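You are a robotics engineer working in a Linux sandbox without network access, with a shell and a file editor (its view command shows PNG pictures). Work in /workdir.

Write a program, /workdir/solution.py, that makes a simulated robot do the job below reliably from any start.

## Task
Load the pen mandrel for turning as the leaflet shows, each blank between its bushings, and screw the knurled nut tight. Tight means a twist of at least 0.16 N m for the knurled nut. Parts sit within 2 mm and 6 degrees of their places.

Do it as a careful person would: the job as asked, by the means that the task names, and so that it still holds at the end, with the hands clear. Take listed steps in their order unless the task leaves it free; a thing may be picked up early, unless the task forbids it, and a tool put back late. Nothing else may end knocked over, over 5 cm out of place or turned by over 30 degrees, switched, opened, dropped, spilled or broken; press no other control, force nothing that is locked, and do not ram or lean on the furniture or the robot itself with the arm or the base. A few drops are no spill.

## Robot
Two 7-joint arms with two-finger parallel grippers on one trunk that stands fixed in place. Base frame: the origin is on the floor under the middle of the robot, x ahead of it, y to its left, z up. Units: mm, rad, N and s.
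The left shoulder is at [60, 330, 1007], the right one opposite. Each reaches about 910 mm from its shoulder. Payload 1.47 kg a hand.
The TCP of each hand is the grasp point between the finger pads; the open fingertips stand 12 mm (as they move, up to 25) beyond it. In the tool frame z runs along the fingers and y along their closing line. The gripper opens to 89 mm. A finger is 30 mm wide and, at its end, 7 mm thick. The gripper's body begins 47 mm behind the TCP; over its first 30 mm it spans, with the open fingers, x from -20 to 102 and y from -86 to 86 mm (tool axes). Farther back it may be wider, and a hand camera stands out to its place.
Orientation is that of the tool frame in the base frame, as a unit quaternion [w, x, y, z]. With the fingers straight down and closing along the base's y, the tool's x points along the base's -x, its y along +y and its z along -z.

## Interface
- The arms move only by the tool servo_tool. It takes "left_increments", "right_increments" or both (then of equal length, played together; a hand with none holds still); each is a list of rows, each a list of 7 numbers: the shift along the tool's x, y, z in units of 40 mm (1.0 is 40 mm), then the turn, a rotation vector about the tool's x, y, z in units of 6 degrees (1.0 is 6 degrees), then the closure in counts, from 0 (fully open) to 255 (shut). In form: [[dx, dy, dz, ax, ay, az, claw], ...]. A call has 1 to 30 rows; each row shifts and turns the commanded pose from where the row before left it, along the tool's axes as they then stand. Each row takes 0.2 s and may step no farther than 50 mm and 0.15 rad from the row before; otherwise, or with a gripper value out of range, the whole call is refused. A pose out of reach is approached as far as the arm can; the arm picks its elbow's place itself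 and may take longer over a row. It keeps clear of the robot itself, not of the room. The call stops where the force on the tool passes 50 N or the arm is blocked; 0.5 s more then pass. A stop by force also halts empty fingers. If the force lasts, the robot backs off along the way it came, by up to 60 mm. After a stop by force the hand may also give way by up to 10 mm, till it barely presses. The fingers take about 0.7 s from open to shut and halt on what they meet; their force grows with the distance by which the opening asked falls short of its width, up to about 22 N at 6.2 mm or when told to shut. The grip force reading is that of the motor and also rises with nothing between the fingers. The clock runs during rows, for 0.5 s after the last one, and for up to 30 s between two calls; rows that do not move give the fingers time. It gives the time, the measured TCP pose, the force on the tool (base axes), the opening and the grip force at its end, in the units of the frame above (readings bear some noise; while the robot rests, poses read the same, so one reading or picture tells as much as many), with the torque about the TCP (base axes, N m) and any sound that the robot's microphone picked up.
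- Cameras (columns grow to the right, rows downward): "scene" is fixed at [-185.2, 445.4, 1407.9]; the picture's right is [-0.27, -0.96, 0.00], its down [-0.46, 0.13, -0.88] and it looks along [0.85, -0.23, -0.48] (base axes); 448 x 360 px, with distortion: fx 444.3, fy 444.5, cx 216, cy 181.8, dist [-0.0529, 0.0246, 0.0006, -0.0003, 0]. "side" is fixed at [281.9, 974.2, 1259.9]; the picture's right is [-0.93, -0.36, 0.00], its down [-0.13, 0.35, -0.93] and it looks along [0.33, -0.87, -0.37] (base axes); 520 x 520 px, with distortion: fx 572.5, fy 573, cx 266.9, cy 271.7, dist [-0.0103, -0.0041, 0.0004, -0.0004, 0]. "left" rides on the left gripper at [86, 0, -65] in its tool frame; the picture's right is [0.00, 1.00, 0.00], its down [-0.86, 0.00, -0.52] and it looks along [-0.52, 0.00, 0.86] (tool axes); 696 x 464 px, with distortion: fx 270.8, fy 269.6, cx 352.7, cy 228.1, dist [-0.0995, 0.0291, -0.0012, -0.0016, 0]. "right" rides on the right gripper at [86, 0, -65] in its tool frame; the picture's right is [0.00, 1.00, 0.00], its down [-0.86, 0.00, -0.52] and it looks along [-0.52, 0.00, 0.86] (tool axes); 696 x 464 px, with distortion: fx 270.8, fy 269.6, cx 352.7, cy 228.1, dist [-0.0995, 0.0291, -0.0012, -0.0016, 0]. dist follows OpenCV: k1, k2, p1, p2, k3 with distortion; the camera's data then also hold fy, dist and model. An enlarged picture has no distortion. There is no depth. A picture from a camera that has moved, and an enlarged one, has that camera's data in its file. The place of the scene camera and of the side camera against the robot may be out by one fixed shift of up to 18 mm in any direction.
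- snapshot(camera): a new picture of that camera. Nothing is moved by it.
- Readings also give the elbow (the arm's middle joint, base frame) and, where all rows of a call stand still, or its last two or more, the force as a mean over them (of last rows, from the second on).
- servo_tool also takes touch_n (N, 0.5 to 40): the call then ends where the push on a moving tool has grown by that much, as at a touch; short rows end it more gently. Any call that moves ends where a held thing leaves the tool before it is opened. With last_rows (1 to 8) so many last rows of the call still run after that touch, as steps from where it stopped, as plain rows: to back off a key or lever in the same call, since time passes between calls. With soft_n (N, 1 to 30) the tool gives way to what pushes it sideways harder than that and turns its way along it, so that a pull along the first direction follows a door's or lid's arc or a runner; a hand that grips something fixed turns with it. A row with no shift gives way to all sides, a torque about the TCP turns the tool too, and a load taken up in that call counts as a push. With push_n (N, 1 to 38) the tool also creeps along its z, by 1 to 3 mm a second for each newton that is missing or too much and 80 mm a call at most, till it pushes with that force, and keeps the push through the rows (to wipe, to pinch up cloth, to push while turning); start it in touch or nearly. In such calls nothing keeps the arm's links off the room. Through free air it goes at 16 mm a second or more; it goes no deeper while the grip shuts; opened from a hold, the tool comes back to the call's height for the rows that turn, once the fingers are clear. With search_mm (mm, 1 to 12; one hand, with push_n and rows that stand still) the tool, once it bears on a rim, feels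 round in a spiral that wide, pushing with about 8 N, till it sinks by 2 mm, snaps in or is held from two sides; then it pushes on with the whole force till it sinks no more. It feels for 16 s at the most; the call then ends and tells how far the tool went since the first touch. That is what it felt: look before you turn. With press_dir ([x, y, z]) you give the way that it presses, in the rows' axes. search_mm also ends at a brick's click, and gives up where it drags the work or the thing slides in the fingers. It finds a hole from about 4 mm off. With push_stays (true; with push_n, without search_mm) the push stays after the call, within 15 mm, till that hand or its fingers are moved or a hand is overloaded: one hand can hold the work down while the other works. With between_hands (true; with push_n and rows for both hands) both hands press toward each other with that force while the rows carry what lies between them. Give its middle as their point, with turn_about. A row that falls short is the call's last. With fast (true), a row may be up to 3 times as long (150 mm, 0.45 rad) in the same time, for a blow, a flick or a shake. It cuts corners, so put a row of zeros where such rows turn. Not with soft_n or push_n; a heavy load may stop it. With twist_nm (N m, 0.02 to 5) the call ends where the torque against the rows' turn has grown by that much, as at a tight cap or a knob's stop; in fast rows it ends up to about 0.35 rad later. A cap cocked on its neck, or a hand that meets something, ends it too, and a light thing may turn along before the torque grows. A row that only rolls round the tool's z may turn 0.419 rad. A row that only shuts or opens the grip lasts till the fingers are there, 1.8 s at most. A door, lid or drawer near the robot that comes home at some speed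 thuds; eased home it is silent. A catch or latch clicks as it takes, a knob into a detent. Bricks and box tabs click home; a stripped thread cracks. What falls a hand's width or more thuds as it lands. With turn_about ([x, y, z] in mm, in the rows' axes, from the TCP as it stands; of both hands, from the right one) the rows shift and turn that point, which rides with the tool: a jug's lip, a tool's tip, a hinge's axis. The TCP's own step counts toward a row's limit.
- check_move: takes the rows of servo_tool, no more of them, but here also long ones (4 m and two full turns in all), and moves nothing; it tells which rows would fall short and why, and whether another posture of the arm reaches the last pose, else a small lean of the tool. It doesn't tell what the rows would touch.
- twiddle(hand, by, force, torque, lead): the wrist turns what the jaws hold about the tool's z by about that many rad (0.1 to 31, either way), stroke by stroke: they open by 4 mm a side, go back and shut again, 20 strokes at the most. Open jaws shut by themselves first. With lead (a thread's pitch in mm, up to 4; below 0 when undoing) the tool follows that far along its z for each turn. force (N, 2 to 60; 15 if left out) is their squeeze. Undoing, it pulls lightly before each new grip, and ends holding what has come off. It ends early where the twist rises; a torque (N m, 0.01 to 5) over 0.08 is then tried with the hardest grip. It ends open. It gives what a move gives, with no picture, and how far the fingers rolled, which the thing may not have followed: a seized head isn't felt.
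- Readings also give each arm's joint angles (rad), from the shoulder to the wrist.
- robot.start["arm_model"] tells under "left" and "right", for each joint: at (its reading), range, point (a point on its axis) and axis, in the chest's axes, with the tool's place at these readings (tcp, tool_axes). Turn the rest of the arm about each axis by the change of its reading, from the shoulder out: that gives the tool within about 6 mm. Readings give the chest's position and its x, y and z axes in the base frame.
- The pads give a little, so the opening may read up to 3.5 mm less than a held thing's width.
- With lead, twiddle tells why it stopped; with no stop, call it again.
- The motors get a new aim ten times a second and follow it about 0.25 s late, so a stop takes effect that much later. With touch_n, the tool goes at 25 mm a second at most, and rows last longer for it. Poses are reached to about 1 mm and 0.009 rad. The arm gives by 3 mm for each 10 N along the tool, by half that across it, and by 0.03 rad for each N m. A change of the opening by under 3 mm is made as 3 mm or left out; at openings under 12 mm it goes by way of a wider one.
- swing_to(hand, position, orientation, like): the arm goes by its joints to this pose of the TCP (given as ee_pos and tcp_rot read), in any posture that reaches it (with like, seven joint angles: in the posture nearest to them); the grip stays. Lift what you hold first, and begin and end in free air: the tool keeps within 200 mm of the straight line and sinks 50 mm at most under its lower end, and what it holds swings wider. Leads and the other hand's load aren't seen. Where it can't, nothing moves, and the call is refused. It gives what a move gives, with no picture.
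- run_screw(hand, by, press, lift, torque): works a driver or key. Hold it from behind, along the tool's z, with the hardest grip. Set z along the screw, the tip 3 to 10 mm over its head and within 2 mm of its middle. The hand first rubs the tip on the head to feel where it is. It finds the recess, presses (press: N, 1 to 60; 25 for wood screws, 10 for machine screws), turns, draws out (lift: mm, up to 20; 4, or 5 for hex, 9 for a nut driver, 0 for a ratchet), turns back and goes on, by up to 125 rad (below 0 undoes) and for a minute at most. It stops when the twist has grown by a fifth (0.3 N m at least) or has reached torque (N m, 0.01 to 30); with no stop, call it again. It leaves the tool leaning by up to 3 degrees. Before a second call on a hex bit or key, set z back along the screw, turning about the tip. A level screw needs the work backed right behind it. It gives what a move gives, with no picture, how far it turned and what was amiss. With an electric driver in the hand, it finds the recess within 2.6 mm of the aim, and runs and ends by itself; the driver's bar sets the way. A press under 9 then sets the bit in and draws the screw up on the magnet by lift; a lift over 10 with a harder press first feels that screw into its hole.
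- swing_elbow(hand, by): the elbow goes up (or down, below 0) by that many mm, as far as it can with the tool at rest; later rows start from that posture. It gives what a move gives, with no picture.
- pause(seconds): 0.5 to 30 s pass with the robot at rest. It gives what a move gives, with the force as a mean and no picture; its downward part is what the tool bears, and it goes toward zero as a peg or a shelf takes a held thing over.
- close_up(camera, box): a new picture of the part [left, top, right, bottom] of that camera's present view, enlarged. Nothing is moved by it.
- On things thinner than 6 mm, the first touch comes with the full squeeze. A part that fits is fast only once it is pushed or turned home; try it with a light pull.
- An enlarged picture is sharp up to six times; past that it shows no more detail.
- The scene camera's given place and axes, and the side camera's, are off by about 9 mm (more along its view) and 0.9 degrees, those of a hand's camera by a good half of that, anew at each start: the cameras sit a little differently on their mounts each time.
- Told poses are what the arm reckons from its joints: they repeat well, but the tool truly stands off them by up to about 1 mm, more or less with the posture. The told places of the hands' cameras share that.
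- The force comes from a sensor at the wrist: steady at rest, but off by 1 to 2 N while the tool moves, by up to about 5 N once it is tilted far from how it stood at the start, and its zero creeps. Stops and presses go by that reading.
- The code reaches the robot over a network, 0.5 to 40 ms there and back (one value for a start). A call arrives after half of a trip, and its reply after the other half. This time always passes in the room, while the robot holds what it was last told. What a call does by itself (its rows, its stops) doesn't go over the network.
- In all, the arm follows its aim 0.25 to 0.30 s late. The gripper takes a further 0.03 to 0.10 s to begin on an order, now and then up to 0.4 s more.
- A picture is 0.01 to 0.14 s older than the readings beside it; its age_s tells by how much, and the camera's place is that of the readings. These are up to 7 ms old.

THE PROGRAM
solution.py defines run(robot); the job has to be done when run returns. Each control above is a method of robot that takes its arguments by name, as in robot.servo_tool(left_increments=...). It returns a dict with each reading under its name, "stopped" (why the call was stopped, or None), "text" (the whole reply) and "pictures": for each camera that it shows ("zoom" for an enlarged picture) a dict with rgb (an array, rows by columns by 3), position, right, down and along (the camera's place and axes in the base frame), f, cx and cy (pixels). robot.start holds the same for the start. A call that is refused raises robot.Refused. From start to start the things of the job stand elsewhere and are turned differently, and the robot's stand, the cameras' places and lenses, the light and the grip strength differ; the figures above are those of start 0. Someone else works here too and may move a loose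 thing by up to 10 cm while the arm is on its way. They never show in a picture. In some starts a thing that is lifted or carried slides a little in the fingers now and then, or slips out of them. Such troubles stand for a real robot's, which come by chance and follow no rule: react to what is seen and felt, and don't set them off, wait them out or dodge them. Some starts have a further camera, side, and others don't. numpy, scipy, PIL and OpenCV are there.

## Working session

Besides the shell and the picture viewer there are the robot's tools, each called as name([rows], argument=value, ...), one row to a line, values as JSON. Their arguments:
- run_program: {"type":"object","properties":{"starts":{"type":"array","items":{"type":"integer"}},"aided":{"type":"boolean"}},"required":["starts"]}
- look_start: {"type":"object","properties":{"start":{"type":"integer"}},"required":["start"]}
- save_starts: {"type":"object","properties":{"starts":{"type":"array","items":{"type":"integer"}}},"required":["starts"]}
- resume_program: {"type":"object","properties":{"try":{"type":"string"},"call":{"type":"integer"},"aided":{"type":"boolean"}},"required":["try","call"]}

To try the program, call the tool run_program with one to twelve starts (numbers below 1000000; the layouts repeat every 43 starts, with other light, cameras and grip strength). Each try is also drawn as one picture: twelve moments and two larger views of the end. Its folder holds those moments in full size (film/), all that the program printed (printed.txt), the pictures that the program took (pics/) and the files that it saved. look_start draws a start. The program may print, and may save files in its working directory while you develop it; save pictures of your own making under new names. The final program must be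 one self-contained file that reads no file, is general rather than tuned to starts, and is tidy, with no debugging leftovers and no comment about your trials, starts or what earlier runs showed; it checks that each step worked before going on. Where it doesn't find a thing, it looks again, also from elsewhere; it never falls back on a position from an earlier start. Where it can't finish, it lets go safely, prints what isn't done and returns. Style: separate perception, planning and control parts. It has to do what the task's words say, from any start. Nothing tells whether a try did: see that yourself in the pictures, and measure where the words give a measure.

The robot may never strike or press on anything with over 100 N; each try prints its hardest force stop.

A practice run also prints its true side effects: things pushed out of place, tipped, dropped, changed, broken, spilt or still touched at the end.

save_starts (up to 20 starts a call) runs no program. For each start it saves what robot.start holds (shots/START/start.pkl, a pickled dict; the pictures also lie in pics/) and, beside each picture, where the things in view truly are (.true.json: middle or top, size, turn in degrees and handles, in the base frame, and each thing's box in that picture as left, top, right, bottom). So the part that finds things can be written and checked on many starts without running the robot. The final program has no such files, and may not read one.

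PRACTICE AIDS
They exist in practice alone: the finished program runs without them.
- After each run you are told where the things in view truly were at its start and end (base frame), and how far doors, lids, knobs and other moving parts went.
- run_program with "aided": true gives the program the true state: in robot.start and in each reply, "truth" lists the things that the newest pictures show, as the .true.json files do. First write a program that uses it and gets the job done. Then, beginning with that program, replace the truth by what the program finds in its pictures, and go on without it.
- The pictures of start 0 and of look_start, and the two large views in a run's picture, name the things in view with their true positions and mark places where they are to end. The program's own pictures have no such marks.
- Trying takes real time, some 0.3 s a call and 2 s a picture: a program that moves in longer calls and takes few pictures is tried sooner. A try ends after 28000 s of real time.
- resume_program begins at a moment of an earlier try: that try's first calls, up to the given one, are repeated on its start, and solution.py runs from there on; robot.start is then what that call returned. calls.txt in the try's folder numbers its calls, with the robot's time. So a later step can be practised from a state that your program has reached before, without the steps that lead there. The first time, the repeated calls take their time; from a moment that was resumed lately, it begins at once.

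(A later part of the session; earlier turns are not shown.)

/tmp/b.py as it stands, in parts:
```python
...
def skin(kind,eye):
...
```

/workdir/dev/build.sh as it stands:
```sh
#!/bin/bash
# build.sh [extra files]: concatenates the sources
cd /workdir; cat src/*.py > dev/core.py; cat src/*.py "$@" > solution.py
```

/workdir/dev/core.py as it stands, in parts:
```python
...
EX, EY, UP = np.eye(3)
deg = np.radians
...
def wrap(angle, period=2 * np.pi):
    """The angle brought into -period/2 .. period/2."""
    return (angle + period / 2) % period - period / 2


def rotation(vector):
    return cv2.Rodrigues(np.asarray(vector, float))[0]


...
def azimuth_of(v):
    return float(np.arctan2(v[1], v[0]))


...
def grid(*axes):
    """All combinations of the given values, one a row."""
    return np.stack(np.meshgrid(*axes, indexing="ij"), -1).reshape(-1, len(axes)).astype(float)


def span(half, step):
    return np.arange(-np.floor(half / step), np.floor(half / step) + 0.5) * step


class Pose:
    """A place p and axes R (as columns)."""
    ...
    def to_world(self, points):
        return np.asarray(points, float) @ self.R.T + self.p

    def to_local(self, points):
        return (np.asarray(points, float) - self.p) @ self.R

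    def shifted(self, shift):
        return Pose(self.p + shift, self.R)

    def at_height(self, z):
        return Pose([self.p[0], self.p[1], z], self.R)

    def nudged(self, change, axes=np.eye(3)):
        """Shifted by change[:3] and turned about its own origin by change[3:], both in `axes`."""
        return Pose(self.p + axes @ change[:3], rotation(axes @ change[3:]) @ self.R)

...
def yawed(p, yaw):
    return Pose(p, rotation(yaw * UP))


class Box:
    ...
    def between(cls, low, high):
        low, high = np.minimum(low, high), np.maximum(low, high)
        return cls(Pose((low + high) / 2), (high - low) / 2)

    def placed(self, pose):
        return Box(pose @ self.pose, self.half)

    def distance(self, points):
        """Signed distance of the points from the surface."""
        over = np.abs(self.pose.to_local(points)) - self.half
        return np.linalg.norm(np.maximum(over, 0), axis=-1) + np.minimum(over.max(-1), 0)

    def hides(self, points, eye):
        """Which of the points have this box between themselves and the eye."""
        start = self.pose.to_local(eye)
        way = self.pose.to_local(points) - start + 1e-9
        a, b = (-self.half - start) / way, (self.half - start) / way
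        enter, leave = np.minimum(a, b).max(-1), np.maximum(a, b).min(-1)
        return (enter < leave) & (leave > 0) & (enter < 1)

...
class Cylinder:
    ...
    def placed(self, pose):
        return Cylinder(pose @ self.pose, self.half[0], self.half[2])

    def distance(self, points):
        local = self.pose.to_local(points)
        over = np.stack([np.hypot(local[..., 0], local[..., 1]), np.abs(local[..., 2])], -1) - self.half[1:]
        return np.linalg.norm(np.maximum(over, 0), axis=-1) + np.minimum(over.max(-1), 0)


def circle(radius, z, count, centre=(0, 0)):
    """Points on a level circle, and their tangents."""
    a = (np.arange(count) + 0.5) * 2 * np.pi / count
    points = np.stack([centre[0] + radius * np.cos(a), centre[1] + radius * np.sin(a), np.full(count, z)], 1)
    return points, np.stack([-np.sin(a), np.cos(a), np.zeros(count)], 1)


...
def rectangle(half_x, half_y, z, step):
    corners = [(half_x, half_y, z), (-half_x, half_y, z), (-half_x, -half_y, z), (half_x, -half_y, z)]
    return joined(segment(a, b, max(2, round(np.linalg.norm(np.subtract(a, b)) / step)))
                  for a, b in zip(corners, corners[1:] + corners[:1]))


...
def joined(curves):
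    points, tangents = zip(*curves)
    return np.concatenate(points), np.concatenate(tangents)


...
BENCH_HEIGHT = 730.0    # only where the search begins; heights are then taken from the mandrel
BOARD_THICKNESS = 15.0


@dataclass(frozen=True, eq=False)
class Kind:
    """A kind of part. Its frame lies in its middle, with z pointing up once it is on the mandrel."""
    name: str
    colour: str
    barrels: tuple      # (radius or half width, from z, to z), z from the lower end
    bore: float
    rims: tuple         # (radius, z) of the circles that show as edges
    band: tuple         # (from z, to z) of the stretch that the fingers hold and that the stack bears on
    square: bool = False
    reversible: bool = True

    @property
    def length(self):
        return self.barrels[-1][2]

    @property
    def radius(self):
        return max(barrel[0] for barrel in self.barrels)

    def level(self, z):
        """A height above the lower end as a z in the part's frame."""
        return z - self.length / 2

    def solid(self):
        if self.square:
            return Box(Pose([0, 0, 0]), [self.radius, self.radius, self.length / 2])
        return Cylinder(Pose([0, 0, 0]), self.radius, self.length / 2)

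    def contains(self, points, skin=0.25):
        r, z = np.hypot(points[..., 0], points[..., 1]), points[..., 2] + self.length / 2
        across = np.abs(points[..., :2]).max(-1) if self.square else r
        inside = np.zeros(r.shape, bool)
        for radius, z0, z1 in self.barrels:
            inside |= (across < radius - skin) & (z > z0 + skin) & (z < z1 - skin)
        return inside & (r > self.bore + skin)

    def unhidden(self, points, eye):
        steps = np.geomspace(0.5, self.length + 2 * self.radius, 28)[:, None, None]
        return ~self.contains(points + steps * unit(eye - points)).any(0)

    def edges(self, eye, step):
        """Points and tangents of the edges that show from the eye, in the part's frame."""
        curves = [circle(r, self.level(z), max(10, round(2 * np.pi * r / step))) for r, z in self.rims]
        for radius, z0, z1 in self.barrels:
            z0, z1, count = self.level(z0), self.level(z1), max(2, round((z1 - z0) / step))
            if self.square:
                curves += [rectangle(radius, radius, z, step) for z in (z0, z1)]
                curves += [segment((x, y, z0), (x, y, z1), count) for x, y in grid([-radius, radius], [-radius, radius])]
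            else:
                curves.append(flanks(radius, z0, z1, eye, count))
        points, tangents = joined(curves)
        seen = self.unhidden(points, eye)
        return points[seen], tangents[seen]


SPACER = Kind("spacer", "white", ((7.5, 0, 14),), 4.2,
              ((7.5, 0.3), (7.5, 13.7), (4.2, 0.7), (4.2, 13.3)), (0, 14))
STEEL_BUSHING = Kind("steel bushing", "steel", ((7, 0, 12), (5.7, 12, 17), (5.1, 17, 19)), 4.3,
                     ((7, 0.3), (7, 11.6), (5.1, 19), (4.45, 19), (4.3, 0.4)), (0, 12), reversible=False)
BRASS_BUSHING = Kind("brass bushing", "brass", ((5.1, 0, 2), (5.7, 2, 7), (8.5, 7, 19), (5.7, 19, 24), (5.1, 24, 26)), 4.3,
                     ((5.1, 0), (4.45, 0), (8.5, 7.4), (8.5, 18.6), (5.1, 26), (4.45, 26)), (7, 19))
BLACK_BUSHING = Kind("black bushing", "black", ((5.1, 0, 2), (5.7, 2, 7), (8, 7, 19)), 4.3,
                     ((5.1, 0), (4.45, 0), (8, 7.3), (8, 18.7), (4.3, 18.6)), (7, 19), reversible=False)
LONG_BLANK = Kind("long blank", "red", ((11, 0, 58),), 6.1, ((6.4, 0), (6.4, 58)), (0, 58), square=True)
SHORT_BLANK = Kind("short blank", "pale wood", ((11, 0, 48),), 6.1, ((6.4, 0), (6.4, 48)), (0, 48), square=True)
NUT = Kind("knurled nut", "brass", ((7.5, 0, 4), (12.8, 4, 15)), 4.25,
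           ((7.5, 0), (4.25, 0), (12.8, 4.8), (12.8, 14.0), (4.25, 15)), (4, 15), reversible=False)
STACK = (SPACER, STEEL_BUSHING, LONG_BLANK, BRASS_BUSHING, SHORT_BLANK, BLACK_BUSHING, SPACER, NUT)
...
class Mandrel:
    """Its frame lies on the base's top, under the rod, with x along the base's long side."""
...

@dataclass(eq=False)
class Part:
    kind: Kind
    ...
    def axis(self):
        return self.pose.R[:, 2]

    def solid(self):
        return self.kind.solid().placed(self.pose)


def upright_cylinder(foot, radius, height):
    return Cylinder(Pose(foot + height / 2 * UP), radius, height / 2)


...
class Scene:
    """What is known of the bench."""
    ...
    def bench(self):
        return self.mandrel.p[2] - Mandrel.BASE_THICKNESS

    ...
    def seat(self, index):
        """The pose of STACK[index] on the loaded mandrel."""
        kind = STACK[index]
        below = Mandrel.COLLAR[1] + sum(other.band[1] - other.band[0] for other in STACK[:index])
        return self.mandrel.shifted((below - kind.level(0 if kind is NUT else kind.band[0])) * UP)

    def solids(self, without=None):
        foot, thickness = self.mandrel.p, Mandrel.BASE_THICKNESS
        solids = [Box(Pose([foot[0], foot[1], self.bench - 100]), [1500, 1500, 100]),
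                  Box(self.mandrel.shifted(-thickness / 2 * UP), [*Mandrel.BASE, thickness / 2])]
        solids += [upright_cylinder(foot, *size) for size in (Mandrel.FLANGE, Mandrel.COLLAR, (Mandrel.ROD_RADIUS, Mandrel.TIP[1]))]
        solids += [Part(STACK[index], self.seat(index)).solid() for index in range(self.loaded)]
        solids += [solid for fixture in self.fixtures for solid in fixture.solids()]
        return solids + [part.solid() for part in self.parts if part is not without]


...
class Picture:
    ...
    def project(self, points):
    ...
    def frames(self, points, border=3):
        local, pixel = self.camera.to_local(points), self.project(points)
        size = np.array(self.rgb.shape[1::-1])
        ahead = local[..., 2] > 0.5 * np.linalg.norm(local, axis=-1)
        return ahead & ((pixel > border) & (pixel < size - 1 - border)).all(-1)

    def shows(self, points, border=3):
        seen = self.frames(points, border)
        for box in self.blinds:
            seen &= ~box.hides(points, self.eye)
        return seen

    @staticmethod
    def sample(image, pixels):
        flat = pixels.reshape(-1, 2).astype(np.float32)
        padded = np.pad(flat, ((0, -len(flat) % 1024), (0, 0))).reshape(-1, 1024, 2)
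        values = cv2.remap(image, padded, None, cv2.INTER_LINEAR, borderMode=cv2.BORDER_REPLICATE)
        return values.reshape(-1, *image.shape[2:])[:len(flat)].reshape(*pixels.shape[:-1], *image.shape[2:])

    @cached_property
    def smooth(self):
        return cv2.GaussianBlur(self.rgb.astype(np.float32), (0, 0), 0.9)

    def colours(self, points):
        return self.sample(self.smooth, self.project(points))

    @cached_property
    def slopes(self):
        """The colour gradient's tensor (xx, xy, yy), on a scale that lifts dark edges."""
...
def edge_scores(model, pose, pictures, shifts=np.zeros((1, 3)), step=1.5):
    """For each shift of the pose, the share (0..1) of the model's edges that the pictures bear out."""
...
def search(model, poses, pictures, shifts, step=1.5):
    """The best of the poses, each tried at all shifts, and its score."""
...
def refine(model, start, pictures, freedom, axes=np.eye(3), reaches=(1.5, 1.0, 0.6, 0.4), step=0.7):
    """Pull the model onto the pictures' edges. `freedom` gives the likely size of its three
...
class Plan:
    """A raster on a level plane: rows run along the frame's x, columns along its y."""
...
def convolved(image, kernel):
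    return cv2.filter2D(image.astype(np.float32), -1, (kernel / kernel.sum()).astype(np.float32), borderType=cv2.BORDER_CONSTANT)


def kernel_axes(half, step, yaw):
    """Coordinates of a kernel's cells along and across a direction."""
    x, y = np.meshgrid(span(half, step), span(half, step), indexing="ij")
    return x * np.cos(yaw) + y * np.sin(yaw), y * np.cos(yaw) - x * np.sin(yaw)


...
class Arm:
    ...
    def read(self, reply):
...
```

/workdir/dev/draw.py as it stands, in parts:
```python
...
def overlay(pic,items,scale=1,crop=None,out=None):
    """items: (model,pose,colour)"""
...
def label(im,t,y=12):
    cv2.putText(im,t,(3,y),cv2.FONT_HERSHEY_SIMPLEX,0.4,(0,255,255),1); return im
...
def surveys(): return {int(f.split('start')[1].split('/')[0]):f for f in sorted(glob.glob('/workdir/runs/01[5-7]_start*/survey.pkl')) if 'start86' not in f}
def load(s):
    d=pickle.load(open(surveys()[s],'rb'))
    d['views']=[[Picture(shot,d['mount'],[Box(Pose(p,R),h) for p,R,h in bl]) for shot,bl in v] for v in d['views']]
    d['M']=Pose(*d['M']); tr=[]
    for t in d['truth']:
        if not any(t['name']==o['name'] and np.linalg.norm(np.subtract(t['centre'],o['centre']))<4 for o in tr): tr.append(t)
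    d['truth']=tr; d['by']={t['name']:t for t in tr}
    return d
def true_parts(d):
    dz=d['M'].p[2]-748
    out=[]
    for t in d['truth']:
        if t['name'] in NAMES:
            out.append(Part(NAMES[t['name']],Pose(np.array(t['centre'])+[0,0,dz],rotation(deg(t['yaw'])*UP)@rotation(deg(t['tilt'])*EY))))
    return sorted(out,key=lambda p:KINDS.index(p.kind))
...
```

View /workdir/v/a.png

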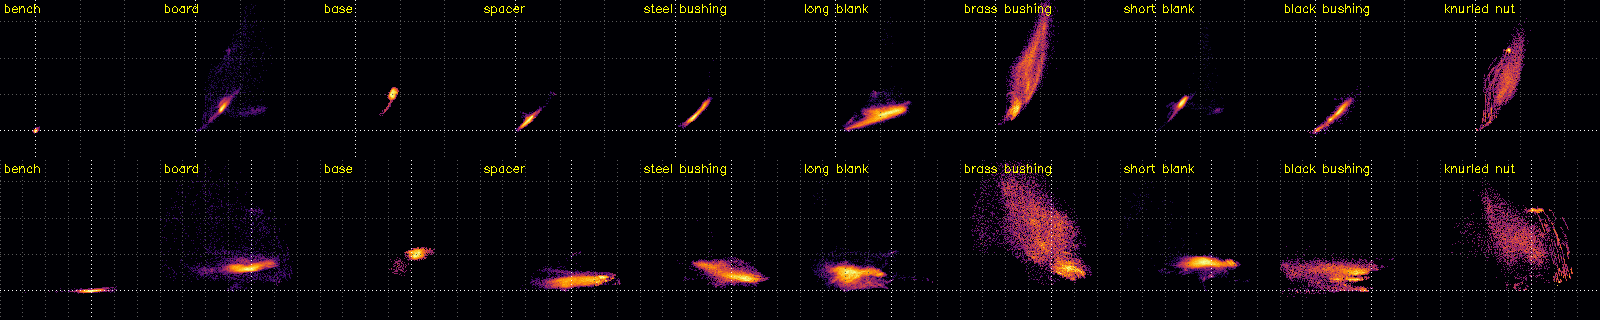

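```bash
cd /workdir && python - <<'E'
import re
p='src/20_models.py'; s=open(p).read()
s=s.replace('''BOARD_THICKNESS = 15.0

''','''

class Shade:
    """Ranges of lightness, warmth and yellowness, all measured against the colour of the bench."""
    SOFTNESS = np.array([0.25, 0.04, 0.035], np.float32)

    def __init__(self, *ranges):
        self.ranges = np.array(ranges, np.float32)

    def match(self, tones):
        """From 0 to 1, how well the tones fit any of the ranges."""
        return np.max([np.clip(1 + np.minimum(tones - low, high - tones) / self.SOFTNESS, 0, 1).prod(-1)
                       for low, high in self.ranges.transpose(0, 2, 1)], axis=0)


BLUE = Shade([(-0.9, 0.6), (-0.06, 0.04), (-0.03, 0.03)])
DARK_WOOD = Shade([(-0.6, 0.6), (0.26, 0.38), (-0.03, 0.06)])
ORANGE_WOOD = Shade([(-0.4, 0.8), (0.34, 0.58), (0.04, 0.16)])
PALE_WOOD = Shade([(-0.7, 0.7), (0.28, 0.40), (0.06, 0.13)])
RED_WOOD = Shade([(-1.6, 0.2), (0.22, 0.60), (-0.80, -0.12)])
WHITE = Shade([(-0.05, 1.2), (0.10, 0.20), (-0.04, 0.04)])
STEEL = Shade([(-0.45, 0.9), (0.12, 0.25), (-0.05, 0.03)])
BLACK = Shade([(-2.5, -0.55), (0.06, 0.27), (-0.06, 0.04)])
BRASS = Shade([(-1.6, 1.0), (0.25, 1.2), (0.19, 1.5)], [(0.55, 1.2), (0.14, 0.6), (0.05, 1.0)])

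''')
s=s.replace("    colour: str\n","    shade: Shade\n")
for a,b in (('"white"','WHITE'),('"steel", (','STEEL, ('),('"brass", (','BRASS, ('),('"black", (','BLACK, ('),('"red"','RED_WOOD'),('"pale wood"','PALE_WOOD')): s=s.replace(a,b)
s=s.replace('''    def edges(self, eye, step):
        """Points and tangents of the edges that show''','''    def skin(self, eye):
        """Points on the surface that shows from the eye, in the part's frame."""
        rings = []
        for radius, z0, z1 in self.barrels:
            around = rectangle(radius, radius, 0, 5.0)[0] if self.square else circle(radius, 0, 20)[0]
            rings += [around + self.level(z) * UP for z in np.arange(z0 + 1, z1, 4.0 if self.square else 2.0)]
            rings += [circle((radius + self.bore) / 2, self.level(z), 20)[0] for z in (z0, z1)]
        points = np.vstack(rings)
        return points[self.unhidden(points, eye)]

    def half_height(self, axis_rise):
        """How far its middle lies above its lowest point when its axis has that upward component."""
        across = np.sqrt(max(0.0, 1 - axis_rise ** 2))
        return max(radius * across - axis_rise * self.level(z) for radius, *ends in self.barrels for z in ends)

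    def edges(self, eye, step):
        """Points and tangents of the edges that show''')
s=s.replace('''@dataclass(eq=False)
class Part:''','''@dataclass(frozen=True, eq=False)
class Slab:
    """A kind of oblong fixture. Its frame lies in the middle of its top."""
    shade: Shade
    half: tuple
    height: float
    pegs: tuple = ()
    peg_radius: float = 0.0
    PEG_HEIGHT = 11.0

    def edges(self, eye, step):
        pegs = [circle(self.peg_radius, self.PEG_HEIGHT, 10, peg) for peg in self.pegs]
        return joined([rectangle(*self.half, -0.5, 3 * step)] + pegs)

    def body(self):
        return Box(Pose(-self.height / 2 * UP), [*self.half, self.height / 2])

    def solids(self):
        return [self.body()] + [upright_cylinder(np.r_[peg, 0], self.peg_radius, self.PEG_HEIGHT) for peg in self.pegs]


BUSHING_BOARD = Slab(DARK_WOOD, (73.0, 48.0), 15.0, tuple(grid([-50, 0, 50], [-26, 26])), 3.2)
BLANK_STAND = Slab(DARK_WOOD, (58.0, 30.0), 15.0, tuple(grid([-30, 30], [0])), 4.5)
KIT_TRAY = Slab(ORANGE_WOOD, (105.0, 145.0), 36.0)


class Leaflet:
    """Its frame lies in the middle of its foot, with y pointing behind it."""
    HALF_WIDTH, LENGTH, LEAN = 210.0, 282.0, deg(20)

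    @classmethod
    def solids(cls):
        sheet = Box(Pose([0, 10, cls.LENGTH / 2]), [cls.HALF_WIDTH + 15, 14, cls.LENGTH / 2 + 5])
        return [sheet.placed(Pose([0, 0, 0], rotation(-cls.LEAN * EX))), Box(Pose([0, 145, 130]), [cls.HALF_WIDTH + 15, 60, 135])]


class Wall:
    """Its frame lies on its face, with x pointing into it."""

    @staticmethod
    def solids():
        return [Box(Pose([200, 0, 0]), [200, 2000, 2000])]


@dataclass(eq=False)
class Fixture:
    model: object
    pose: Pose

    def solids(self):
        return [solid.placed(self.pose) for solid in self.model.solids()]


@dataclass(eq=False)
class Part:''')
open(p,'w').write(s)

p='src/30_pictures.py'; s=open(p).read()
s=s.replace('''    @cached_property
    def slopes(self):''','''    def tones(self, points):
        """Lightness, warmth and yellowness at the points."""
        red, green, blue = np.moveaxis(np.log(self.colours(points) + 8), -1, 0)
        return np.stack([(red + green + blue) / 3, (red - blue) / 2, 2 * green - red - blue], -1)

    @cached_property
    def slopes(self):''')
s=s.replace('''        for box in self.blinds:
            seen &= ~box.hides(points, self.eye)
''','''        for box in self.blinds:
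            seen[seen] = ~box.hides(points[seen], self.eye)
''')
open(p,'w').write(s)
E
cat > src/34_bench.py <<'E'

# ======================================================================================
# Perception: the fixtures on the bench
# ======================================================================================

class Survey:
    """Views of the bench from several stations; each view is a mosaic of pictures."""

    def __init__(self, views, scene):
        self.views, self.scene = views, scene
        self.plan = Plan(scene.mandrel.at_height(scene.bench), 580, 280, 2.0)
        self.layer = lru_cache(maxsize=None)(self.layer)
        for picture in sum(views, []):
            picture.blinds = [*picture.blinds, *scene.rod_blinds()]
        near = np.abs(self.plan.local[..., :2] / [280, 140]).max(-1) < 1
        tones = np.vstack([tone[seen & near] for tone, seen in self.layer(0)])
        self.bench_tone = np.median(tones[tones[:, 1] < np.median(tones[:, 1])], axis=0)

    def layer(self, lift):
        """For each view, its tones on the plan raised by `lift`, and where it has any."""
        points, layers = self.plan.points + lift * UP, []
        for view in self.views:
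            tones, seen = np.zeros(points.shape, np.float32), np.zeros(points.shape[:2], bool)
            for picture in view:
                here = picture.shows(points)
                if here.any():
                    tones[here] = picture.tones(points[here])
                    seen |= here
            layers.append((tones, seen))
        return layers

    def cover(self, shade, lift):
        """The share of the views that show the shade at each place of the raised plan, and where any view reaches."""
        total = sum(shade.match(tones - self.bench_tone) * seen for tones, seen in self.layer(lift))
        count = sum(seen.astype(np.float32) for _, seen in self.layer(lift))
        return total / np.maximum(count, 1), count > 0

    def pictures_of(self, point):
        """From each view, the picture that has the point nearest to its middle."""
        def off_middle(picture):
            return np.abs(picture.project(point) / picture.rgb.shape[1::-1] - 0.5).max()
        best = [min(view, key=off_middle) for view in self.views]
        return [picture for picture in best if picture.frames(point, 8)]

    def best_match(self, image, yaws, template, reach):
        """The pose on the plan at which template(u, v) -> (inside, outside) best fits the image, and how well."""
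        plan, best = self.plan, (-np.inf, None)
        coarse = cv2.blur(image.astype(np.float32), (2, 2))[::2, ::2]
        for yaw in yaws:
            inside, outside = template(*kernel_axes(reach, 2 * plan.step, yaw))
            merit = convolved(coarse, inside) - convolved(coarse, outside)
            if merit.max() > best[0]:
                cell = np.unravel_index(merit.argmax(), merit.shape)
                best = (merit.max(), yawed(plan.points[::2, ::2][cell], plan.frame.yaw + yaw))
        return best[1], best[0]


def find_slab(survey, slab, taken):
    """The fixture of that kind outside of the boxes taken by others; None if it is not to be seen."""
    def template(u, v):
        over = np.maximum(np.abs(u) - slab.half[0], np.abs(v) - slab.half[1])
        return over < -2, (over > 2) & (over < 16)

    wood, _ = survey.cover(slab.shade, slab.height)
    for box in taken:
        wood = wood * (box.distance(survey.plan.points + 8 * UP) > 3)
    guess, merit = survey.best_match(wood, deg(np.arange(0, 180, 5)), template, np.hypot(*slab.half) + 20)
    if merit < 0.25:
        return None
    guess = guess.shifted(slab.height * UP)
    pictures = [picture for view in survey.views for picture in view if picture.frames(guess.p, -150)]
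    turned = [guess.nudged(np.r_[0, 0, 0, 0, 0, turn]) for turn in span(deg(9), deg(1.5))]
    pose, _ = search(slab, turned, pictures, grid(span(10, 1.5), span(10, 1.5), [0]), step=2.5)
    return Fixture(slab, refine(slab, pose, pictures, [2, 2, 0, 0, 0, 0.03], reaches=(2.5, 1.5)))


def find_leaflet(survey):
    """By the line where the paper meets the bench."""
    def template(u, v):
        along = np.abs(u) < Leaflet.HALF_WIDTH
        return along & (v > 2) & (v < 22), (np.abs(u) < Leaflet.HALF_WIDTH + 30) & (v < -2) & (v > -22) | ~along & (np.abs(u) < Leaflet.HALF_WIDTH + 30) & (np.abs(v) < 22)

    paper, _ = survey.cover(PAPER, 0)
    pose, merit = survey.best_match(paper, span(deg(44), deg(2)), template, Leaflet.HALF_WIDTH + 40)
    return Fixture(Leaflet, pose) if merit > 0.15 else None


def find_wall(survey):
    """A wall is assumed to stand wherever the bench ends on the right."""
    blue, _ = survey.cover(BLUE, 0)
    local = survey.plan.local
    share = blue[:, np.abs(local[0, :, 1]) < 140].mean(1)
    return Fixture(Wall, survey.plan.frame @ Pose([local[share > 0.25, 0, 0].max(), 0, 0]))


def find_fixtures(survey):
    fixtures, taken = [find_leaflet(survey), find_wall(survey)], [survey.scene.base()]
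    for slab in (KIT_TRAY, BUSHING_BOARD, BLANK_STAND):
        fixtures.append(find_slab(survey, slab, taken))
        taken += fixtures[-1].solids()[:1] if fixtures[-1] else []
    return [fixture for fixture in fixtures if fixture]

E
python - <<'E'
p='/workdir/src/20_models.py'; s=open(p).read()
s=s.replace('''STEEL = Shade''','''PAPER = Shade([(0.0, 1.2), (0.11, 0.26), (-0.05, 0.05)])
STEEL = Shade''')
s=s.replace('''    def solids(self, without=None):
        foot, thickness = self.mandrel.p, Mandrel.BASE_THICKNESS
        solids = [Box(Pose([foot[0], foot[1], self.bench - 100]), [1500, 1500, 100]),
                  Box(self.mandrel.shifted(-thickness / 2 * UP), [*Mandrel.BASE, thickness / 2])]
''','''    def base(self):
        half = Mandrel.BASE_THICKNESS / 2
        return Box(self.mandrel.shifted(-half * UP), [*Mandrel.BASE, half])

    def rod_blinds(self):
        """Boxes round the rod and what is on it."""
        boxes = [Box.between([-6, -6, 0], [6, 6, Mandrel.TIP[1] + 2]).placed(self.mandrel)]
        for index, kind in enumerate(STACK[:self.loaded]):
            boxes.append(Box(self.seat(index), np.add([kind.radius, kind.radius, kind.length / 2], 1.5)))
        return boxes

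    def floors(self, point, reach):
        """The heights of the surfaces within reach of the point on which a part may rest."""
        boxes = [self.base()] + [fixture.solids()[0] for fixture in self.fixtures if isinstance(fixture.model, Slab)]
        gaps = [float((np.abs(box.pose.to_local(point)) - box.half)[:2].max()) for box in boxes]
        heights = [box.pose.p[2] + box.half[2] for box, gap in zip(boxes, gaps) if gap < reach]
        return sorted(set(heights + [self.bench] * (min(gaps) > -reach)))

    def solids(self, without=None):
        foot = self.mandrel.p
        solids = [Box(Pose([foot[0], foot[1], self.bench - 100]), [1500, 1500, 100]), self.base()]
''')
open(p,'w').write(s)
E
cat > dev/t_fix.py <<'E'
import sys,time; sys.path.insert(0,'/workdir/dev')
from draw import *
ims=[]
for s in surveys():
    d=load(s); sc=Scene(d['M']); t0=time.time(); sv=Survey(d['views'],sc); fx=find_fixtures(sv); out=f'{s} {time.time()-t0:.1f}s'
    for m,nm in ((BUSHING_BOARD,'bushing board'),(BLANK_STAND,'blank stand'),(KIT_TRAY,'kit tray'),(Leaflet,'mandrel leaflet')):
        f=[f for f in fx if f.model is m]; t=d['by'].get(nm)
        if not f or not t: out+=f' | {nm[:5]} {"found" if f else "MISSING"} {d["M"].to_local(t["centre"])[:2] if t else None}'; continue
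        T=yawed(t['centre'],deg(t['yaw'])); e=T.to_local(f[0].pose.p)[:2]
        if m is Leaflet: e[1]=96.5-abs(e[1])
        out+=f' | {nm[:5]} {e[0]:.1f} {e[1]:.1f} {np.degrees(wrap(f[0].pose.yaw-T.yaw,np.pi)):.1f}'
    print(out,'wall',d['M'].to_local([f for f in fx if f.model is Wall][0].pose.p)[0].round())
E
bash dev/build.sh; python dev/t_fix.py
```

```text
87 3.6s | bushi 0.7 -1.4 -0.2 | blank 0.2 -0.2 0.3 | kit t 0.3 -1.2 0.1 | mandr -1.6 0.2 -0.9 wall 398.0
89 3.6s | bushi -0.2 0.4 -0.1 | blank 1.2 1.1 -0.2 | kit t -1.0 0.4 0.1 | mandr -2.9 1.6 -0.9 wall 400.0
100 3.3s | bushi -0.8 0.6 0.4 | blank 0.3 -0.2 0.1 | kit t -1.3 1.3 0.0 | mandr 3.4 1.4 -0.0 wall 400.0
101 3.5s | bushi -0.3 2.5 0.1 | blank 0.4 1.1 0.4 | kit t -1.7 2.8 -0.0 | mandr -8.0 4.2 -1.1 wall 400.0
104 3.5s | bushi -0.4 -0.2 0.4 | blank 0.4 -0.7 0.4 | kit t -1.7 -0.3 -0.1 | mandr -3.5 2.4 -1.0 wall 398.0
108 3.2s | bushi 2.1 4.1 -0.3 | blank 1.3 2.7 -0.3 | kit t 29.4 6.3 -0.4 | mandr 403.9 -445.1 -3.4 wall 400.0
109 3.3s | bushi 0.4 0.1 0.5 | blank 1.2 0.7 -0.3 | kit t -0.7 -0.4 0.1 | mandr -18.3 2.6 -0.9 wall 400.0
129 3.9s | bushi -0.3 -0.0 0.5 | blank -1.1 -0.4 0.2 | kit t -1.4 -0.8 -0.0 | mandr 2.2 2.2 0.1 wall 398.0
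90 3.3s | bushi -0.9 1.8 -0.2 | blank -1.6 1.0 0.5 | kit t -1.3 1.7 0.1 | mandr 0.1 4.0 0.0 wall 398.0
91 3.7s | bushi -0.7 0.0 -0.1 | blank 0.4 -0.2 -0.2 | kit t -1.0 -0.2 0.0 | mandr -3.2 2.5 -1.0 wall 398.0
92 4.5s | bushi -0.1 0.4 0.5 | blank 0.4 -0.4 -0.1 | kit t -1.4 -0.5 0.3 | mandr 2.2 1.8 -0.0 wall 400.0
94 3.8s | bushi -1.8 0.6 -0.3 | blank -0.9 -0.4 -0.2 | kit t 10.2 1.4 -0.1 | mandr -2.4 2.3 -0.1 wall 398.0
97 3.9s | bushi -0.4 -0.2 0.6 | blank 0.1 -0.6 -0.3 | kit t -1.1 -0.5 0.0 | mandr -2.5 0.4 0.1 wall 398.0
98 4.1s | bushi -1.1 0.4 -0.2 | blank -0.6 1.0 -0.4 | kit t -1.9 1.2 0.0 | mandr -4.4 3.1 -1.0 wall 398.0
106 4.2s | bushi 0.3 -1.4 0.6 | blank 0.6 -0.2 0.2 | kit t 0.2 -2.2 0.1 | mandr 446.3 -295.0 10.2 wall 398.0
107 3.8s | bushi -0.7 0.2 0.2 | blank -0.3 0.5 -0.1 | kit t -2.2 40.5 -90.0 | mandr 211.7 -467.9 -9.0 wall 398.0
113 3.6s | bushi -1.0 -2.0 0.4 | blank -0.7 0.4 -0.3 | kit t 39.4 -2.2 0.3 | mandr -0.4 1.2 0.2 wall 398.0
117 3.8s | bushi -0.7 -1.0 0.2 | blank 0.4 -0.5 0.2 | kit t 10.8 0.1 0.0 | mandr -8.9 1.3 -1.0 wall 398.0
122 3.8s | bushi -0.1 2.4 -0.5 | blank 1.7 1.5 -0.5 | kit t -0.2 3.6 -0.1 | mandr -4.4 5.4 -1.2 wall 402.0
123 3.6s | bushi -0.4 -0.4 0.1 | blank 0.4 -0.3 0.1 | kit t -1.3 -1.3 0.1 | mandr 8.5 2.1 0.1 wall 398.0
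124 3.9s | bushi 0.4 0.5 0.0 | blank 0.9 0.5 0.4 | kit t 11.4 0.4 -0.1 | mandr 269.3 -471.3 -8.1 wall 398.0
125 3.6s | bushi -0.1 0.2 0.3 | blank -0.4 -0.5 -0.3 | kit t 27.6 1.2 -0.2 | mandr 0.2 1.6 -1.1 wall 400.0
126 3.4s | bushi 0.1 -0.5 0.1 | blank 0.2 -0.3 -0.0 | kit t -0.8 -0.9 0.1 | mandr -2.4 0.6 -0.9 wall 398.0
127 3.9s | bushi 1.2 -1.2 0.3 | blank 1.2 1.8 0.0 | kit t -0.1 -0.6 0.3 | mandr 0.4 3.5 -0.8 wall 398.0
128 3.6s | bushi -1.3 1.3 0.0 | blank -0.7 0.5 0.2 | kit t -1.7 1.1 -0.0 | mandr -0.4 2.8 -0.1 wall 398.0
130 3.6s | bushi -0.1 -0.7 -0.5 | blank 1.0 -0.4 0.3 | kit t -0.5 -0.0 -0.2 | mandr -1.3 0.5 -1.1 wall 398.0
```

```bash
cd /workdir && python - <<'E'
p='/workdir/src/34_bench.py'; s=open(p).read()
s=s.replace('''    wood, _ = survey.cover(slab.shade, slab.height)
''','''    wood, seen = survey.cover(slab.shade, slab.height)
    wood = np.where(seen, wood, 0.4)
''')
s=s.replace('''        along = np.abs(u) < Leaflet.HALF_WIDTH
        return along & (v > 2) & (v < 22), (np.abs(u) < Leaflet.HALF_WIDTH + 30) & (v < -2) & (v > -22) | ~along & (np.abs(u) < Leaflet.HALF_WIDTH + 30) & (np.abs(v) < 22)

    paper, _ = survey.cover(PAPER, 0)
    pose, merit = survey.best_match(paper, span(deg(44), deg(2)), template, Leaflet.HALF_WIDTH + 40)
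    return Fixture(Leaflet, pose) if merit > 0.15 else None
''','''        over = np.abs(u) - Leaflet.HALF_WIDTH
        return (over < 0) & (v > 2) & (v < 22), (over < 30) & (v > -22) & (v < np.where(over < 0, -2, 8))

    paper, _ = survey.cover(PAPER, 0)
    pose, merit = survey.best_match(paper * (survey.plan.local[..., 1] > -30), span(deg(44), deg(2)), template, Leaflet.HALF_WIDTH + 40)
    print(round(merit,2),end=' ')
    return Fixture(Leaflet, pose) if merit > 0.15 else None
''')
open(p,'w').write(s)
E
bash dev/build.sh; python dev/t_fix.py | cut -d'|' -f1,4,5; cat > /tmp/a.py <<'E'
import sys; sys.path.insert(0,'/workdir/dev')
from draw import *
ims=[]
for s in (108,113,106,107):
    d=load(s); sv=Survey(d['views'],Scene(d['M']))
    im=np.dstack([sv.cover(BLUE,0)[0],sv.cover(PAPER,0)[0],sv.cover(ORANGE_WOOD,36)[0]]); im[~sv.cover(BLUE,0)[1]]=.3
    ims.append(np.ascontiguousarray((im*255).astype(np.uint8).transpose(1,0,2)[::-1])); print(s,d['M'].to_local(d['by']['mandrel leaflet']['centre']))
sheet(ims,2,'a.png')
E
python /tmp/a.py
```

```text
0.81 87 3.8s | kit t 0.3 -1.2 0.1 | mandr -5.6 0.5 -0.9 wall 398.0
0.8 89 4.0s | kit t -1.0 0.4 0.1 | mandr -2.9 1.6 -0.9 wall 400.0
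0.8 100 4.0s | kit t -1.3 1.3 0.0 | mandr 3.4 1.4 -0.0 wall 400.0
0.83 101 3.9s | kit t -1.7 2.8 -0.0 | mandr -8.0 4.2 -1.1 wall 400.0
0.79 104 3.9s | kit t -1.7 -0.3 -0.1 | mandr -3.5 2.4 -1.0 wall 398.0
0.8 108 3.7s | kit t 29.4 6.3 -0.4 | mandr -1.9 4.1 -1.4 wall 400.0
0.76 109 3.6s | kit t -0.7 -0.4 0.1 | mandr -18.3 2.6 -0.9 wall 400.0
0.78 129 4.0s | kit t -1.4 -0.8 -0.0 | mandr 2.2 2.2 0.1 wall 398.0
0.8 90 3.5s | kit t -1.3 1.7 0.1 | mandr 0.1 4.0 0.0 wall 398.0
0.78 91 3.5s | kit t -1.0 -0.2 0.0 | mandr -3.2 2.5 -1.0 wall 398.0
0.81 92 3.9s | kit t -1.4 -0.5 0.3 | mandr -1.8 2.1 -0.0 wall 400.0
0.81 94 4.0s | kit t 10.2 1.4 -0.1 | mandr -2.4 2.3 -0.1 wall 398.0
0.81 97 4.0s | kit t -1.1 -0.5 0.0 | mandr 1.3 1.3 0.1 wall 398.0
0.81 98 4.0s | kit t -1.9 1.2 0.0 | mandr -4.4 3.1 -1.0 wall 398.0
0.76 106 4.2s | kit t 0.2 -2.2 0.1 | mandr 3.3 -0.6 0.2 wall 398.0
0.6 107 3.6s | kit t -2.2 40.5 -90.0 | mandr 10.3 1.2 -1.0 wall 398.0
0.81 113 3.7s | kit t 39.4 -2.2 0.3 | mandr -0.4 1.2 0.2 wall 398.0
0.78 117 3.7s | kit t 10.8 0.1 0.0 | mandr -8.9 1.3 -1.0 wall 398.0
0.8 122 3.9s | kit t -0.2 3.6 -0.1 | mandr -4.4 5.4 -1.2 wall 402.0
0.79 123 3.9s | kit t -1.3 -1.3 0.1 | mandr 8.5 2.1 0.1 wall 398.0
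0.79 124 3.8s | kit t 11.4 0.4 -0.1 | mandr 5.6 2.6 -0.1 wall 398.0
0.79 125 3.7s | kit t 27.6 1.2 -0.2 | mandr 0.2 1.6 -1.1 wall 400.0
0.8 126 3.5s | kit t -0.8 -0.9 0.1 | mandr -2.4 0.6 -0.9 wall 398.0
0.82 127 3.6s | kit t -0.1 -0.6 0.3 | mandr 0.4 3.5 -0.8 wall 398.0
0.81 128 3.3s | kit t -1.7 1.1 -0.0 | mandr -0.4 2.8 -0.1 wall 398.0
0.81 130 3.3s | kit t -0.5 -0.0 -0.2 | mandr -5.2 0.8 -1.1 wall 398.0
108 [-63.69 236.38 115.68]
113 [ 66.78 230.86 116.71]
106 [  1.87 184.19 114.01]
107 [ 74.96 244.55 116.2 ]
```

View /workdir/v/a.png

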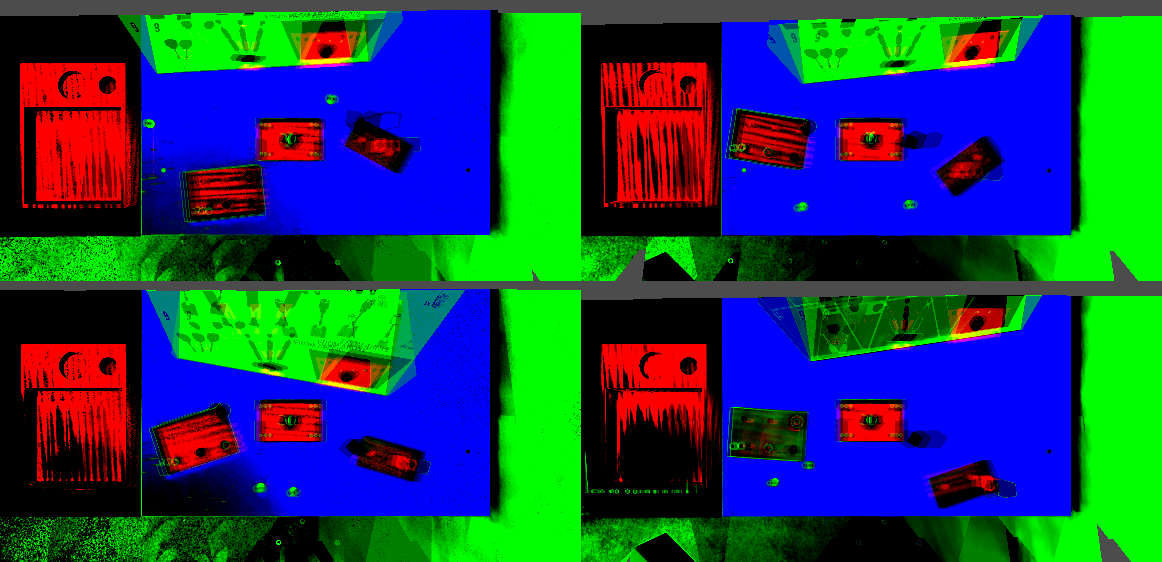

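```bash
cd /workdir && python - <<'E'
p='/workdir/src/34_bench.py'; s=open(p).read()
s=s.replace("    print(round(merit,2),end=' ')\n","").replace("if merit > 0.15 else","if merit > 0.25 else")
s=s.replace('''    turned = [guess.nudged(np.r_[0, 0, 0, 0, 0, turn]) for turn in span(deg(9), deg(1.5))]
    pose, _ = search(slab, turned, pictures, grid(span(10, 1.5), span(10, 1.5), [0]), step=2.5)
''','''    turned = [guess.nudged(np.r_[0, 0, 0, 0, 0, turn]) for turn in span(deg(7.5), deg(1.5))]
    slack = span(slab.half[0] / 4, 1.5)
    pose, _ = search(slab, turned, pictures, grid(slack, slack, [0]), step=3.0)
''')
open(p,'w').write(s)
p='/workdir/src/20_models.py'; s=open(p).read()
s=s.replace("ORANGE_WOOD = Shade([(-0.4, 0.8), (0.34, 0.58), (0.04, 0.16)])","ORANGE_WOOD = Shade([(-0.4, 1.0), (0.33, 0.58), (0.04, 0.25)], [(0.45, 1.2), (0.2, 0.5), (0.02, 0.3)])")
s=s.replace("DARK_WOOD = Shade([(-0.6, 0.6), (0.26, 0.38), (-0.03, 0.06)])","DARK_WOOD = Shade([(-0.6, 0.7), (0.24, 0.38), (-0.03, 0.06)])")
open(p,'w').write(s)
E
cat > src/36_parts.py <<'E'

# ======================================================================================
# Perception: the loose parts
# ======================================================================================

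def posed(kind, place, floor, lean, yaw):
    """A part resting on a floor at that place, with its axis `lean` off the vertical toward `yaw`."""
    R = rotation(yaw * UP) @ rotation(lean * EY)
    return Pose([place[0], place[1], floor + kind.half_height(R[2, 2])], R)


def postures(kind, leans, step):
    """(lean, yaw) of the distinct ways in which a part may rest at those leans (degrees)."""
    found = []
    for lean in leans:
        if lean > 90 and kind.reversible:
            continue
        if lean % 180 == 0:
            yaws = np.arange(0, 90, step / 2) if kind.square else [0]
        else:
            yaws = np.arange(0, 180 if lean == 90 and kind.reversible else 360, step)
        found += [(deg(lean), deg(yaw)) for yaw in yaws]
    return found


def colour_score(kind, pose, pictures, bench_tone):
    """The share of the part's visible surface that has its shade."""
    matches = []
    for picture in pictures:
        points = pose.to_world(kind.skin(pose.to_local(picture.eye)))
        points = points[picture.shows(points)]
        if len(points):
            matches.append(kind.shade.match(picture.tones(points) - bench_tone))
    return float(np.concatenate(matches).mean()) if matches else 0.0


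@dataclass
class Sighting:
    part: Part
    score: float


class PartFinder:
    """Finds parts in a survey: colour says where to try, and edges say what is there and how it lies."""
    SURE, LIKELY = 0.55, 0.3

    def __init__(self, survey):
        self.survey, self.scene = survey, survey.scene

    def places(self, kind, taken, count):
        """Where the kind's shade stands out from its surroundings, best first."""
        survey, plan = self.survey, self.survey.plan
        distance = np.hypot(*kernel_axes(kind.length / 2 + kind.radius + 12, plan.step, 0))
        middle, around = distance < kind.radius, distance > kind.length / 2 + kind.radius + 2
        covers = [survey.cover(kind.shade, lift)[0] for lift in ((11, 28, 45) if kind.square else (11, 28))]
        merit = np.max([convolved(cover, middle) - convolved(cover, around) for cover in covers], axis=0)
        merit *= self.on_bench
        for solid in taken:
            merit *= solid.distance(np.dstack([plan.points[..., :2], np.full(merit.shape, solid.pose.p[2])])) > 3
        places = []
        while len(places) < count and merit.max() > 0.03:
            places.append(plan.points[np.unravel_index(merit.argmax(), merit.shape)])
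            merit[np.linalg.norm(plan.points - places[-1], axis=-1) < kind.radius + kind.length / 4] = 0
        return places

    @cached_property
    def on_bench(self):
        """Where on the plan a loose part can be."""
        plan = self.survey.plan
        blue = ndimage.binary_opening(self.survey.cover(BLUE, 0)[0] > 0.5, iterations=4)
        pieces, _ = ndimage.label(blue)
        cells = np.argwhere(pieces == np.bincount(pieces[blue]).argmax())[:, ::-1].astype(np.int32)
        area = cv2.fillConvexPoly(np.zeros(blue.shape, np.uint8), cv2.convexHull(cells), 1) > 0
        area = ndimage.binary_dilation(area, iterations=12) & (np.hypot(plan.local[..., 0], plan.local[..., 1]) > Mandrel.FLANGE[0])
        for fixture in self.scene.fixtures:
            if fixture.model in (Leaflet, Wall):
                for solid in fixture.solids():
                    area &= solid.distance(plan.points) > 0
            if fixture.model is Leaflet:
                u, v, _ = np.moveaxis(fixture.pose.to_local(plan.points), -1, 0)
                area &= (v < 0) | (np.abs(u) > Leaflet.HALF_WIDTH + 0.8 * v)
        return area

    def appraise(self, kind, pose, pictures):
        edges = edge_scores(kind, pose, pictures)[0]
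        return edges * (0.35 + 0.65 * min(1.0, colour_score(kind, pose, pictures, self.survey.bench_tone) / 0.6))

    def fit(self, kind, place, leans):
        """The best sighting of the kind near the place, among those leans."""
        pictures = self.survey.pictures_of(place + 20 * UP)
        slack = span(kind.length / 4 + 3, 1.4 if kind.square else 1.0)
        step, shifts, trials = 3.5 if kind.square else 2.0, grid(slack, slack, [0]), []
        for floor in self.scene.floors(place, kind.length / 2 + 5):
            for lean, yaw in postures(kind, leans, 15 if kind.square else 22.5):
                trials.append(search(kind, [posed(kind, place, floor, lean, yaw)], pictures, shifts, step))
        sightings = []
        for pose, _ in sorted(trials, key=lambda trial: -trial[1])[:3]:
            pose = settled(kind, pose, pictures, (1.8, 1.2, 0.9))
            sightings.append(Sighting(Part(kind, pose), self.appraise(kind, pose, pictures)))
        return max(sightings, key=lambda sighting: sighting.score, default=Sighting(None, 0.0))

    def find(self, kind, taken):
        """The best sighting of the kind clear of the solids taken by other parts."""
        places, best = self.places(kind, taken, 4), Sighting(None, 0.0)
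        for leans, handicap, count in (((0, 180), 0.0, 4), ((90,), 0.02, 4), ((20, 40, 60, 75, 105, 120, 140, 160), 0.06, 2)):
            for place in places[:count]:
                sighting = self.fit(kind, place, leans)
                if sighting.score - handicap > best.score and all(solid.distance(sighting.part.pose.p) > 2 for solid in taken):
                    best = Sighting(sighting.part, sighting.score - handicap)
                if best.score > self.SURE:
                    return best
        return best

    def find_all(self, kinds):
        """One sighting for each of the kinds that can be made out; the showiest are looked for first."""
        found = []
        for kind in sorted(kinds, key=(LONG_BLANK, NUT, BRASS_BUSHING, SHORT_BLANK, SPACER, BLACK_BUSHING, STEEL_BUSHING).index):
            sighting = self.find(kind, [other.part.solid() for other in found])
            if sighting.score > self.LIKELY:
                found.append(sighting)
        return found


def settled(kind, pose, pictures, reaches):
    """The pose refined on the pictures, in the ways that a part resting like this is free."""
    rise = abs(pose.R[2, 2])
    if rise > 0.999:
        return refine(kind, pose, pictures, [2, 2, 0.7, 0, 0, 0.1 * kind.square], reaches=reaches, step=1.0)
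    axes = rotation(azimuth_of(pose.R[:, 2]) * UP)
    freedom = [2, 2, 0.7, 0, 0, 0.15] if rise < 0.001 else [2, 2, 3, 0.1 * kind.square, 0.15, 0.15]
    return refine(kind, pose, pictures, freedom, axes, reaches, step=1.0)

E
cat > dev/t_parts.py <<'E'
import sys,time; sys.path.insert(0,'/workdir/dev')
from draw import *
PartFinder.LIKELY=0.0
bad=[]
for s in ([int(a) for a in sys.argv[1:]] or surveys()):
    d=load(s); sc=Scene(d['M']); sv=Survey(d['views'],sc); sc.fixtures=find_fixtures(sv); t0=time.time()
    pf=PartFinder(sv); F=pf.find_all(STACK); P=true_parts(d); out=f'{s} {time.time()-t0:4.1f}s'
    for f in F:
        c=[p for p in P if p.kind is f.part.kind]
        if not c: out+=' | notruth'; continue
        p=min(c,key=lambda p:np.linalg.norm(p.pose.p-f.part.pose.p)); e=np.linalg.norm(p.pose.p-f.part.pose.p)
        a=p.axis@f.part.axis; a=np.degrees(np.arccos(min(1,abs(a) if p.kind.reversible or abs(p.axis[2])<.9 else a)))
        flag=e>5 or a>8
        out+=f' |{p.kind.name[:3]} {f.score:.2f}'+(f' **{e:.0f}mm {a:.0f}d' if flag else '')
        if flag or f.score<0.4:
            for q in sv.pictures_of(p.pose.p)[:3]: bad.append(label(overlay(q,[(p.kind,f.part.pose,(0,255,0))],crop=(p.pose.p,45 if p.kind.square else 22),out=180),f'{s} {p.kind.name}'))
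    print(out,flush=True)
if bad: sheet(bad[:45],9,'a.png')
E
bash dev/build.sh; python dev/t_parts.py
```

```text
87  4.7s |lon 0.73 |knu 0.82 |bra 0.82 |sho 0.75 |spa 0.75 |spa 0.81 |bla 0.65 **1mm 90d |ste 0.73
89  7.1s |lon 0.79 **1mm 48d |knu 0.79 |bra 0.81 |sho 0.83 |spa 0.79 |spa 0.81 |bla 0.19 **571mm 139d |ste 0.42 **460mm 62d
100  6.8s |lon 0.83 |knu 0.82 |bra 0.62 |sho 0.77 |spa 0.76 |spa 0.73 |bla 0.19 **575mm 140d |ste 0.39 **308mm 62d
101  7.0s |lon 0.71 |knu 0.83 |bra 0.72 |sho 0.71 |spa 0.77 |spa 0.75 |bla 0.19 **538mm 107d |ste 0.51 **213mm 123d
104  7.1s |lon 0.78 |knu 0.82 |bra 0.82 |sho 0.73 |spa 0.83 |spa 0.80 |bla 0.32 **524mm 63d |ste 0.41 **316mm 61d
108  7.9s |lon 0.73 |knu 0.76 |bra 0.76 **5mm 0d |sho 0.76 |spa 0.81 |spa 0.84 **6mm 0d |bla 0.17 **592mm 119d |ste 0.41 **379mm 59d
109  4.6s |lon 0.72 |knu 0.82 |bra 0.80 |sho 0.79 |spa 0.80 |spa 0.79 |bla 0.20 **570mm 90d |ste 0.71
129  6.3s |lon 0.59 **12mm 89d |knu 0.86 |bra 0.81 |sho 0.77 |spa 0.77 |spa 0.76 |bla 0.32 **624mm 63d |ste 0.78
90  7.3s |lon 0.76 |knu 0.83 |bra 0.79 |sho 0.79 |spa 0.79 |spa 0.79 |bla 0.31 **548mm 119d |ste 0.39 **324mm 59d
91  7.7s |lon 0.82 |knu 0.83 |bra 0.75 |sho 0.78 |spa 0.79 |spa 0.75 |bla 0.20 **583mm 106d |ste 0.48 **412mm 68d
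92  6.8s |lon 0.82 |knu 0.84 |bra 0.78 |sho 0.77 |spa 0.78 |spa 0.80 |bla 0.22 **563mm 122d |ste 0.36 **469mm 64d
94  7.7s |lon 0.72 |knu 0.83 |bra 0.82 |sho 0.77 |spa 0.65 **1mm 89d |spa 0.31 **158mm 60d |bla 0.66 **1mm 180d |ste 0.37 **351mm 57d
97  6.7s |lon 0.79 **1mm 90d |knu 0.82 |bra 0.84 |sho 0.73 |spa 0.78 |spa 0.78 |bla 0.19 **605mm 141d |ste 0.79
98  5.9s |lon 0.79 **1mm 74d |knu 0.84 |bra 0.81 |sho 0.76 |spa 0.76 |spa 0.84 |bla 0.20 **606mm 106d |ste 0.73
106 10.5s |lon 0.78 |knu 0.82 |bra 0.81 |sho 0.81 |spa 0.84 |spa 0.33 **256mm 90d |bla 0.19 **543mm 63d |ste 0.45 **351mm 73d
107  6.1s |lon 0.83 |knu 0.81 |bra 0.83 |sho 0.79 |spa 0.80 |spa 0.82 |bla 0.18 **623mm 105d |ste 0.40 **510mm 63d
113  7.0s |lon 0.72 |knu 0.80 |bra 0.80 |sho 0.71 |spa 0.76 |spa 0.79 |bla 0.19 **607mm 152d |ste 0.37 **496mm 58d
117  4.9s |lon 0.78 |knu 0.82 |bra 0.83 |sho 0.84 |spa 0.81 |spa 0.81 |bla 0.62 **0mm 180d |ste 0.73
122  7.6s |lon 0.70 |knu 0.75 |bra 0.70 |sho 0.65 |spa 0.61 |spa 0.82 |bla 0.38 **627mm 63d |ste 0.39 **368mm 62d
123  7.7s |lon 0.80 **1mm 22d |knu 0.85 |bra 0.82 |sho 0.77 |spa 0.79 |spa 0.78 |bla 0.31 **587mm 64d |ste 0.41 **501mm 61d
124  9.6s |lon 0.80 **1mm 90d |knu 0.81 |bra 0.82 |sho 0.83 |spa 0.82 |spa 0.85 |bla 0.19 **546mm 63d |ste 0.43 **431mm 64d
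125  5.8s |lon 0.68 |knu 0.80 |bra 0.79 |sho 0.67 |spa 0.75 |spa 0.77 |bla 0.39 **532mm 64d |ste 0.67
126  4.8s |lon 0.79 |knu 0.84 |bra 0.83 |sho 0.78 |spa 0.79 |spa 0.78 |bla 0.24 **528mm 119d |ste 0.74
127  7.0s |lon 0.76 |knu 0.80 |bra 0.78 |sho 0.76 |spa 0.74 |spa 0.71 |bla 0.23 **614mm 120d |ste 0.41 **488mm 62d
128  9.1s |lon 0.75 |knu 0.85 |bra 0.77 |sho 0.66 |spa 0.76 |spa 0.78 |bla 0.16 **614mm 120d |ste 0.42 **393mm 58d
130  7.1s |lon 0.77 |knu 0.84 |bra 0.80 |sho 0.75 |spa 0.70 |spa 0.82 |bla 0.67 **1mm 87d |ste 0.35 **369mm 59d
```

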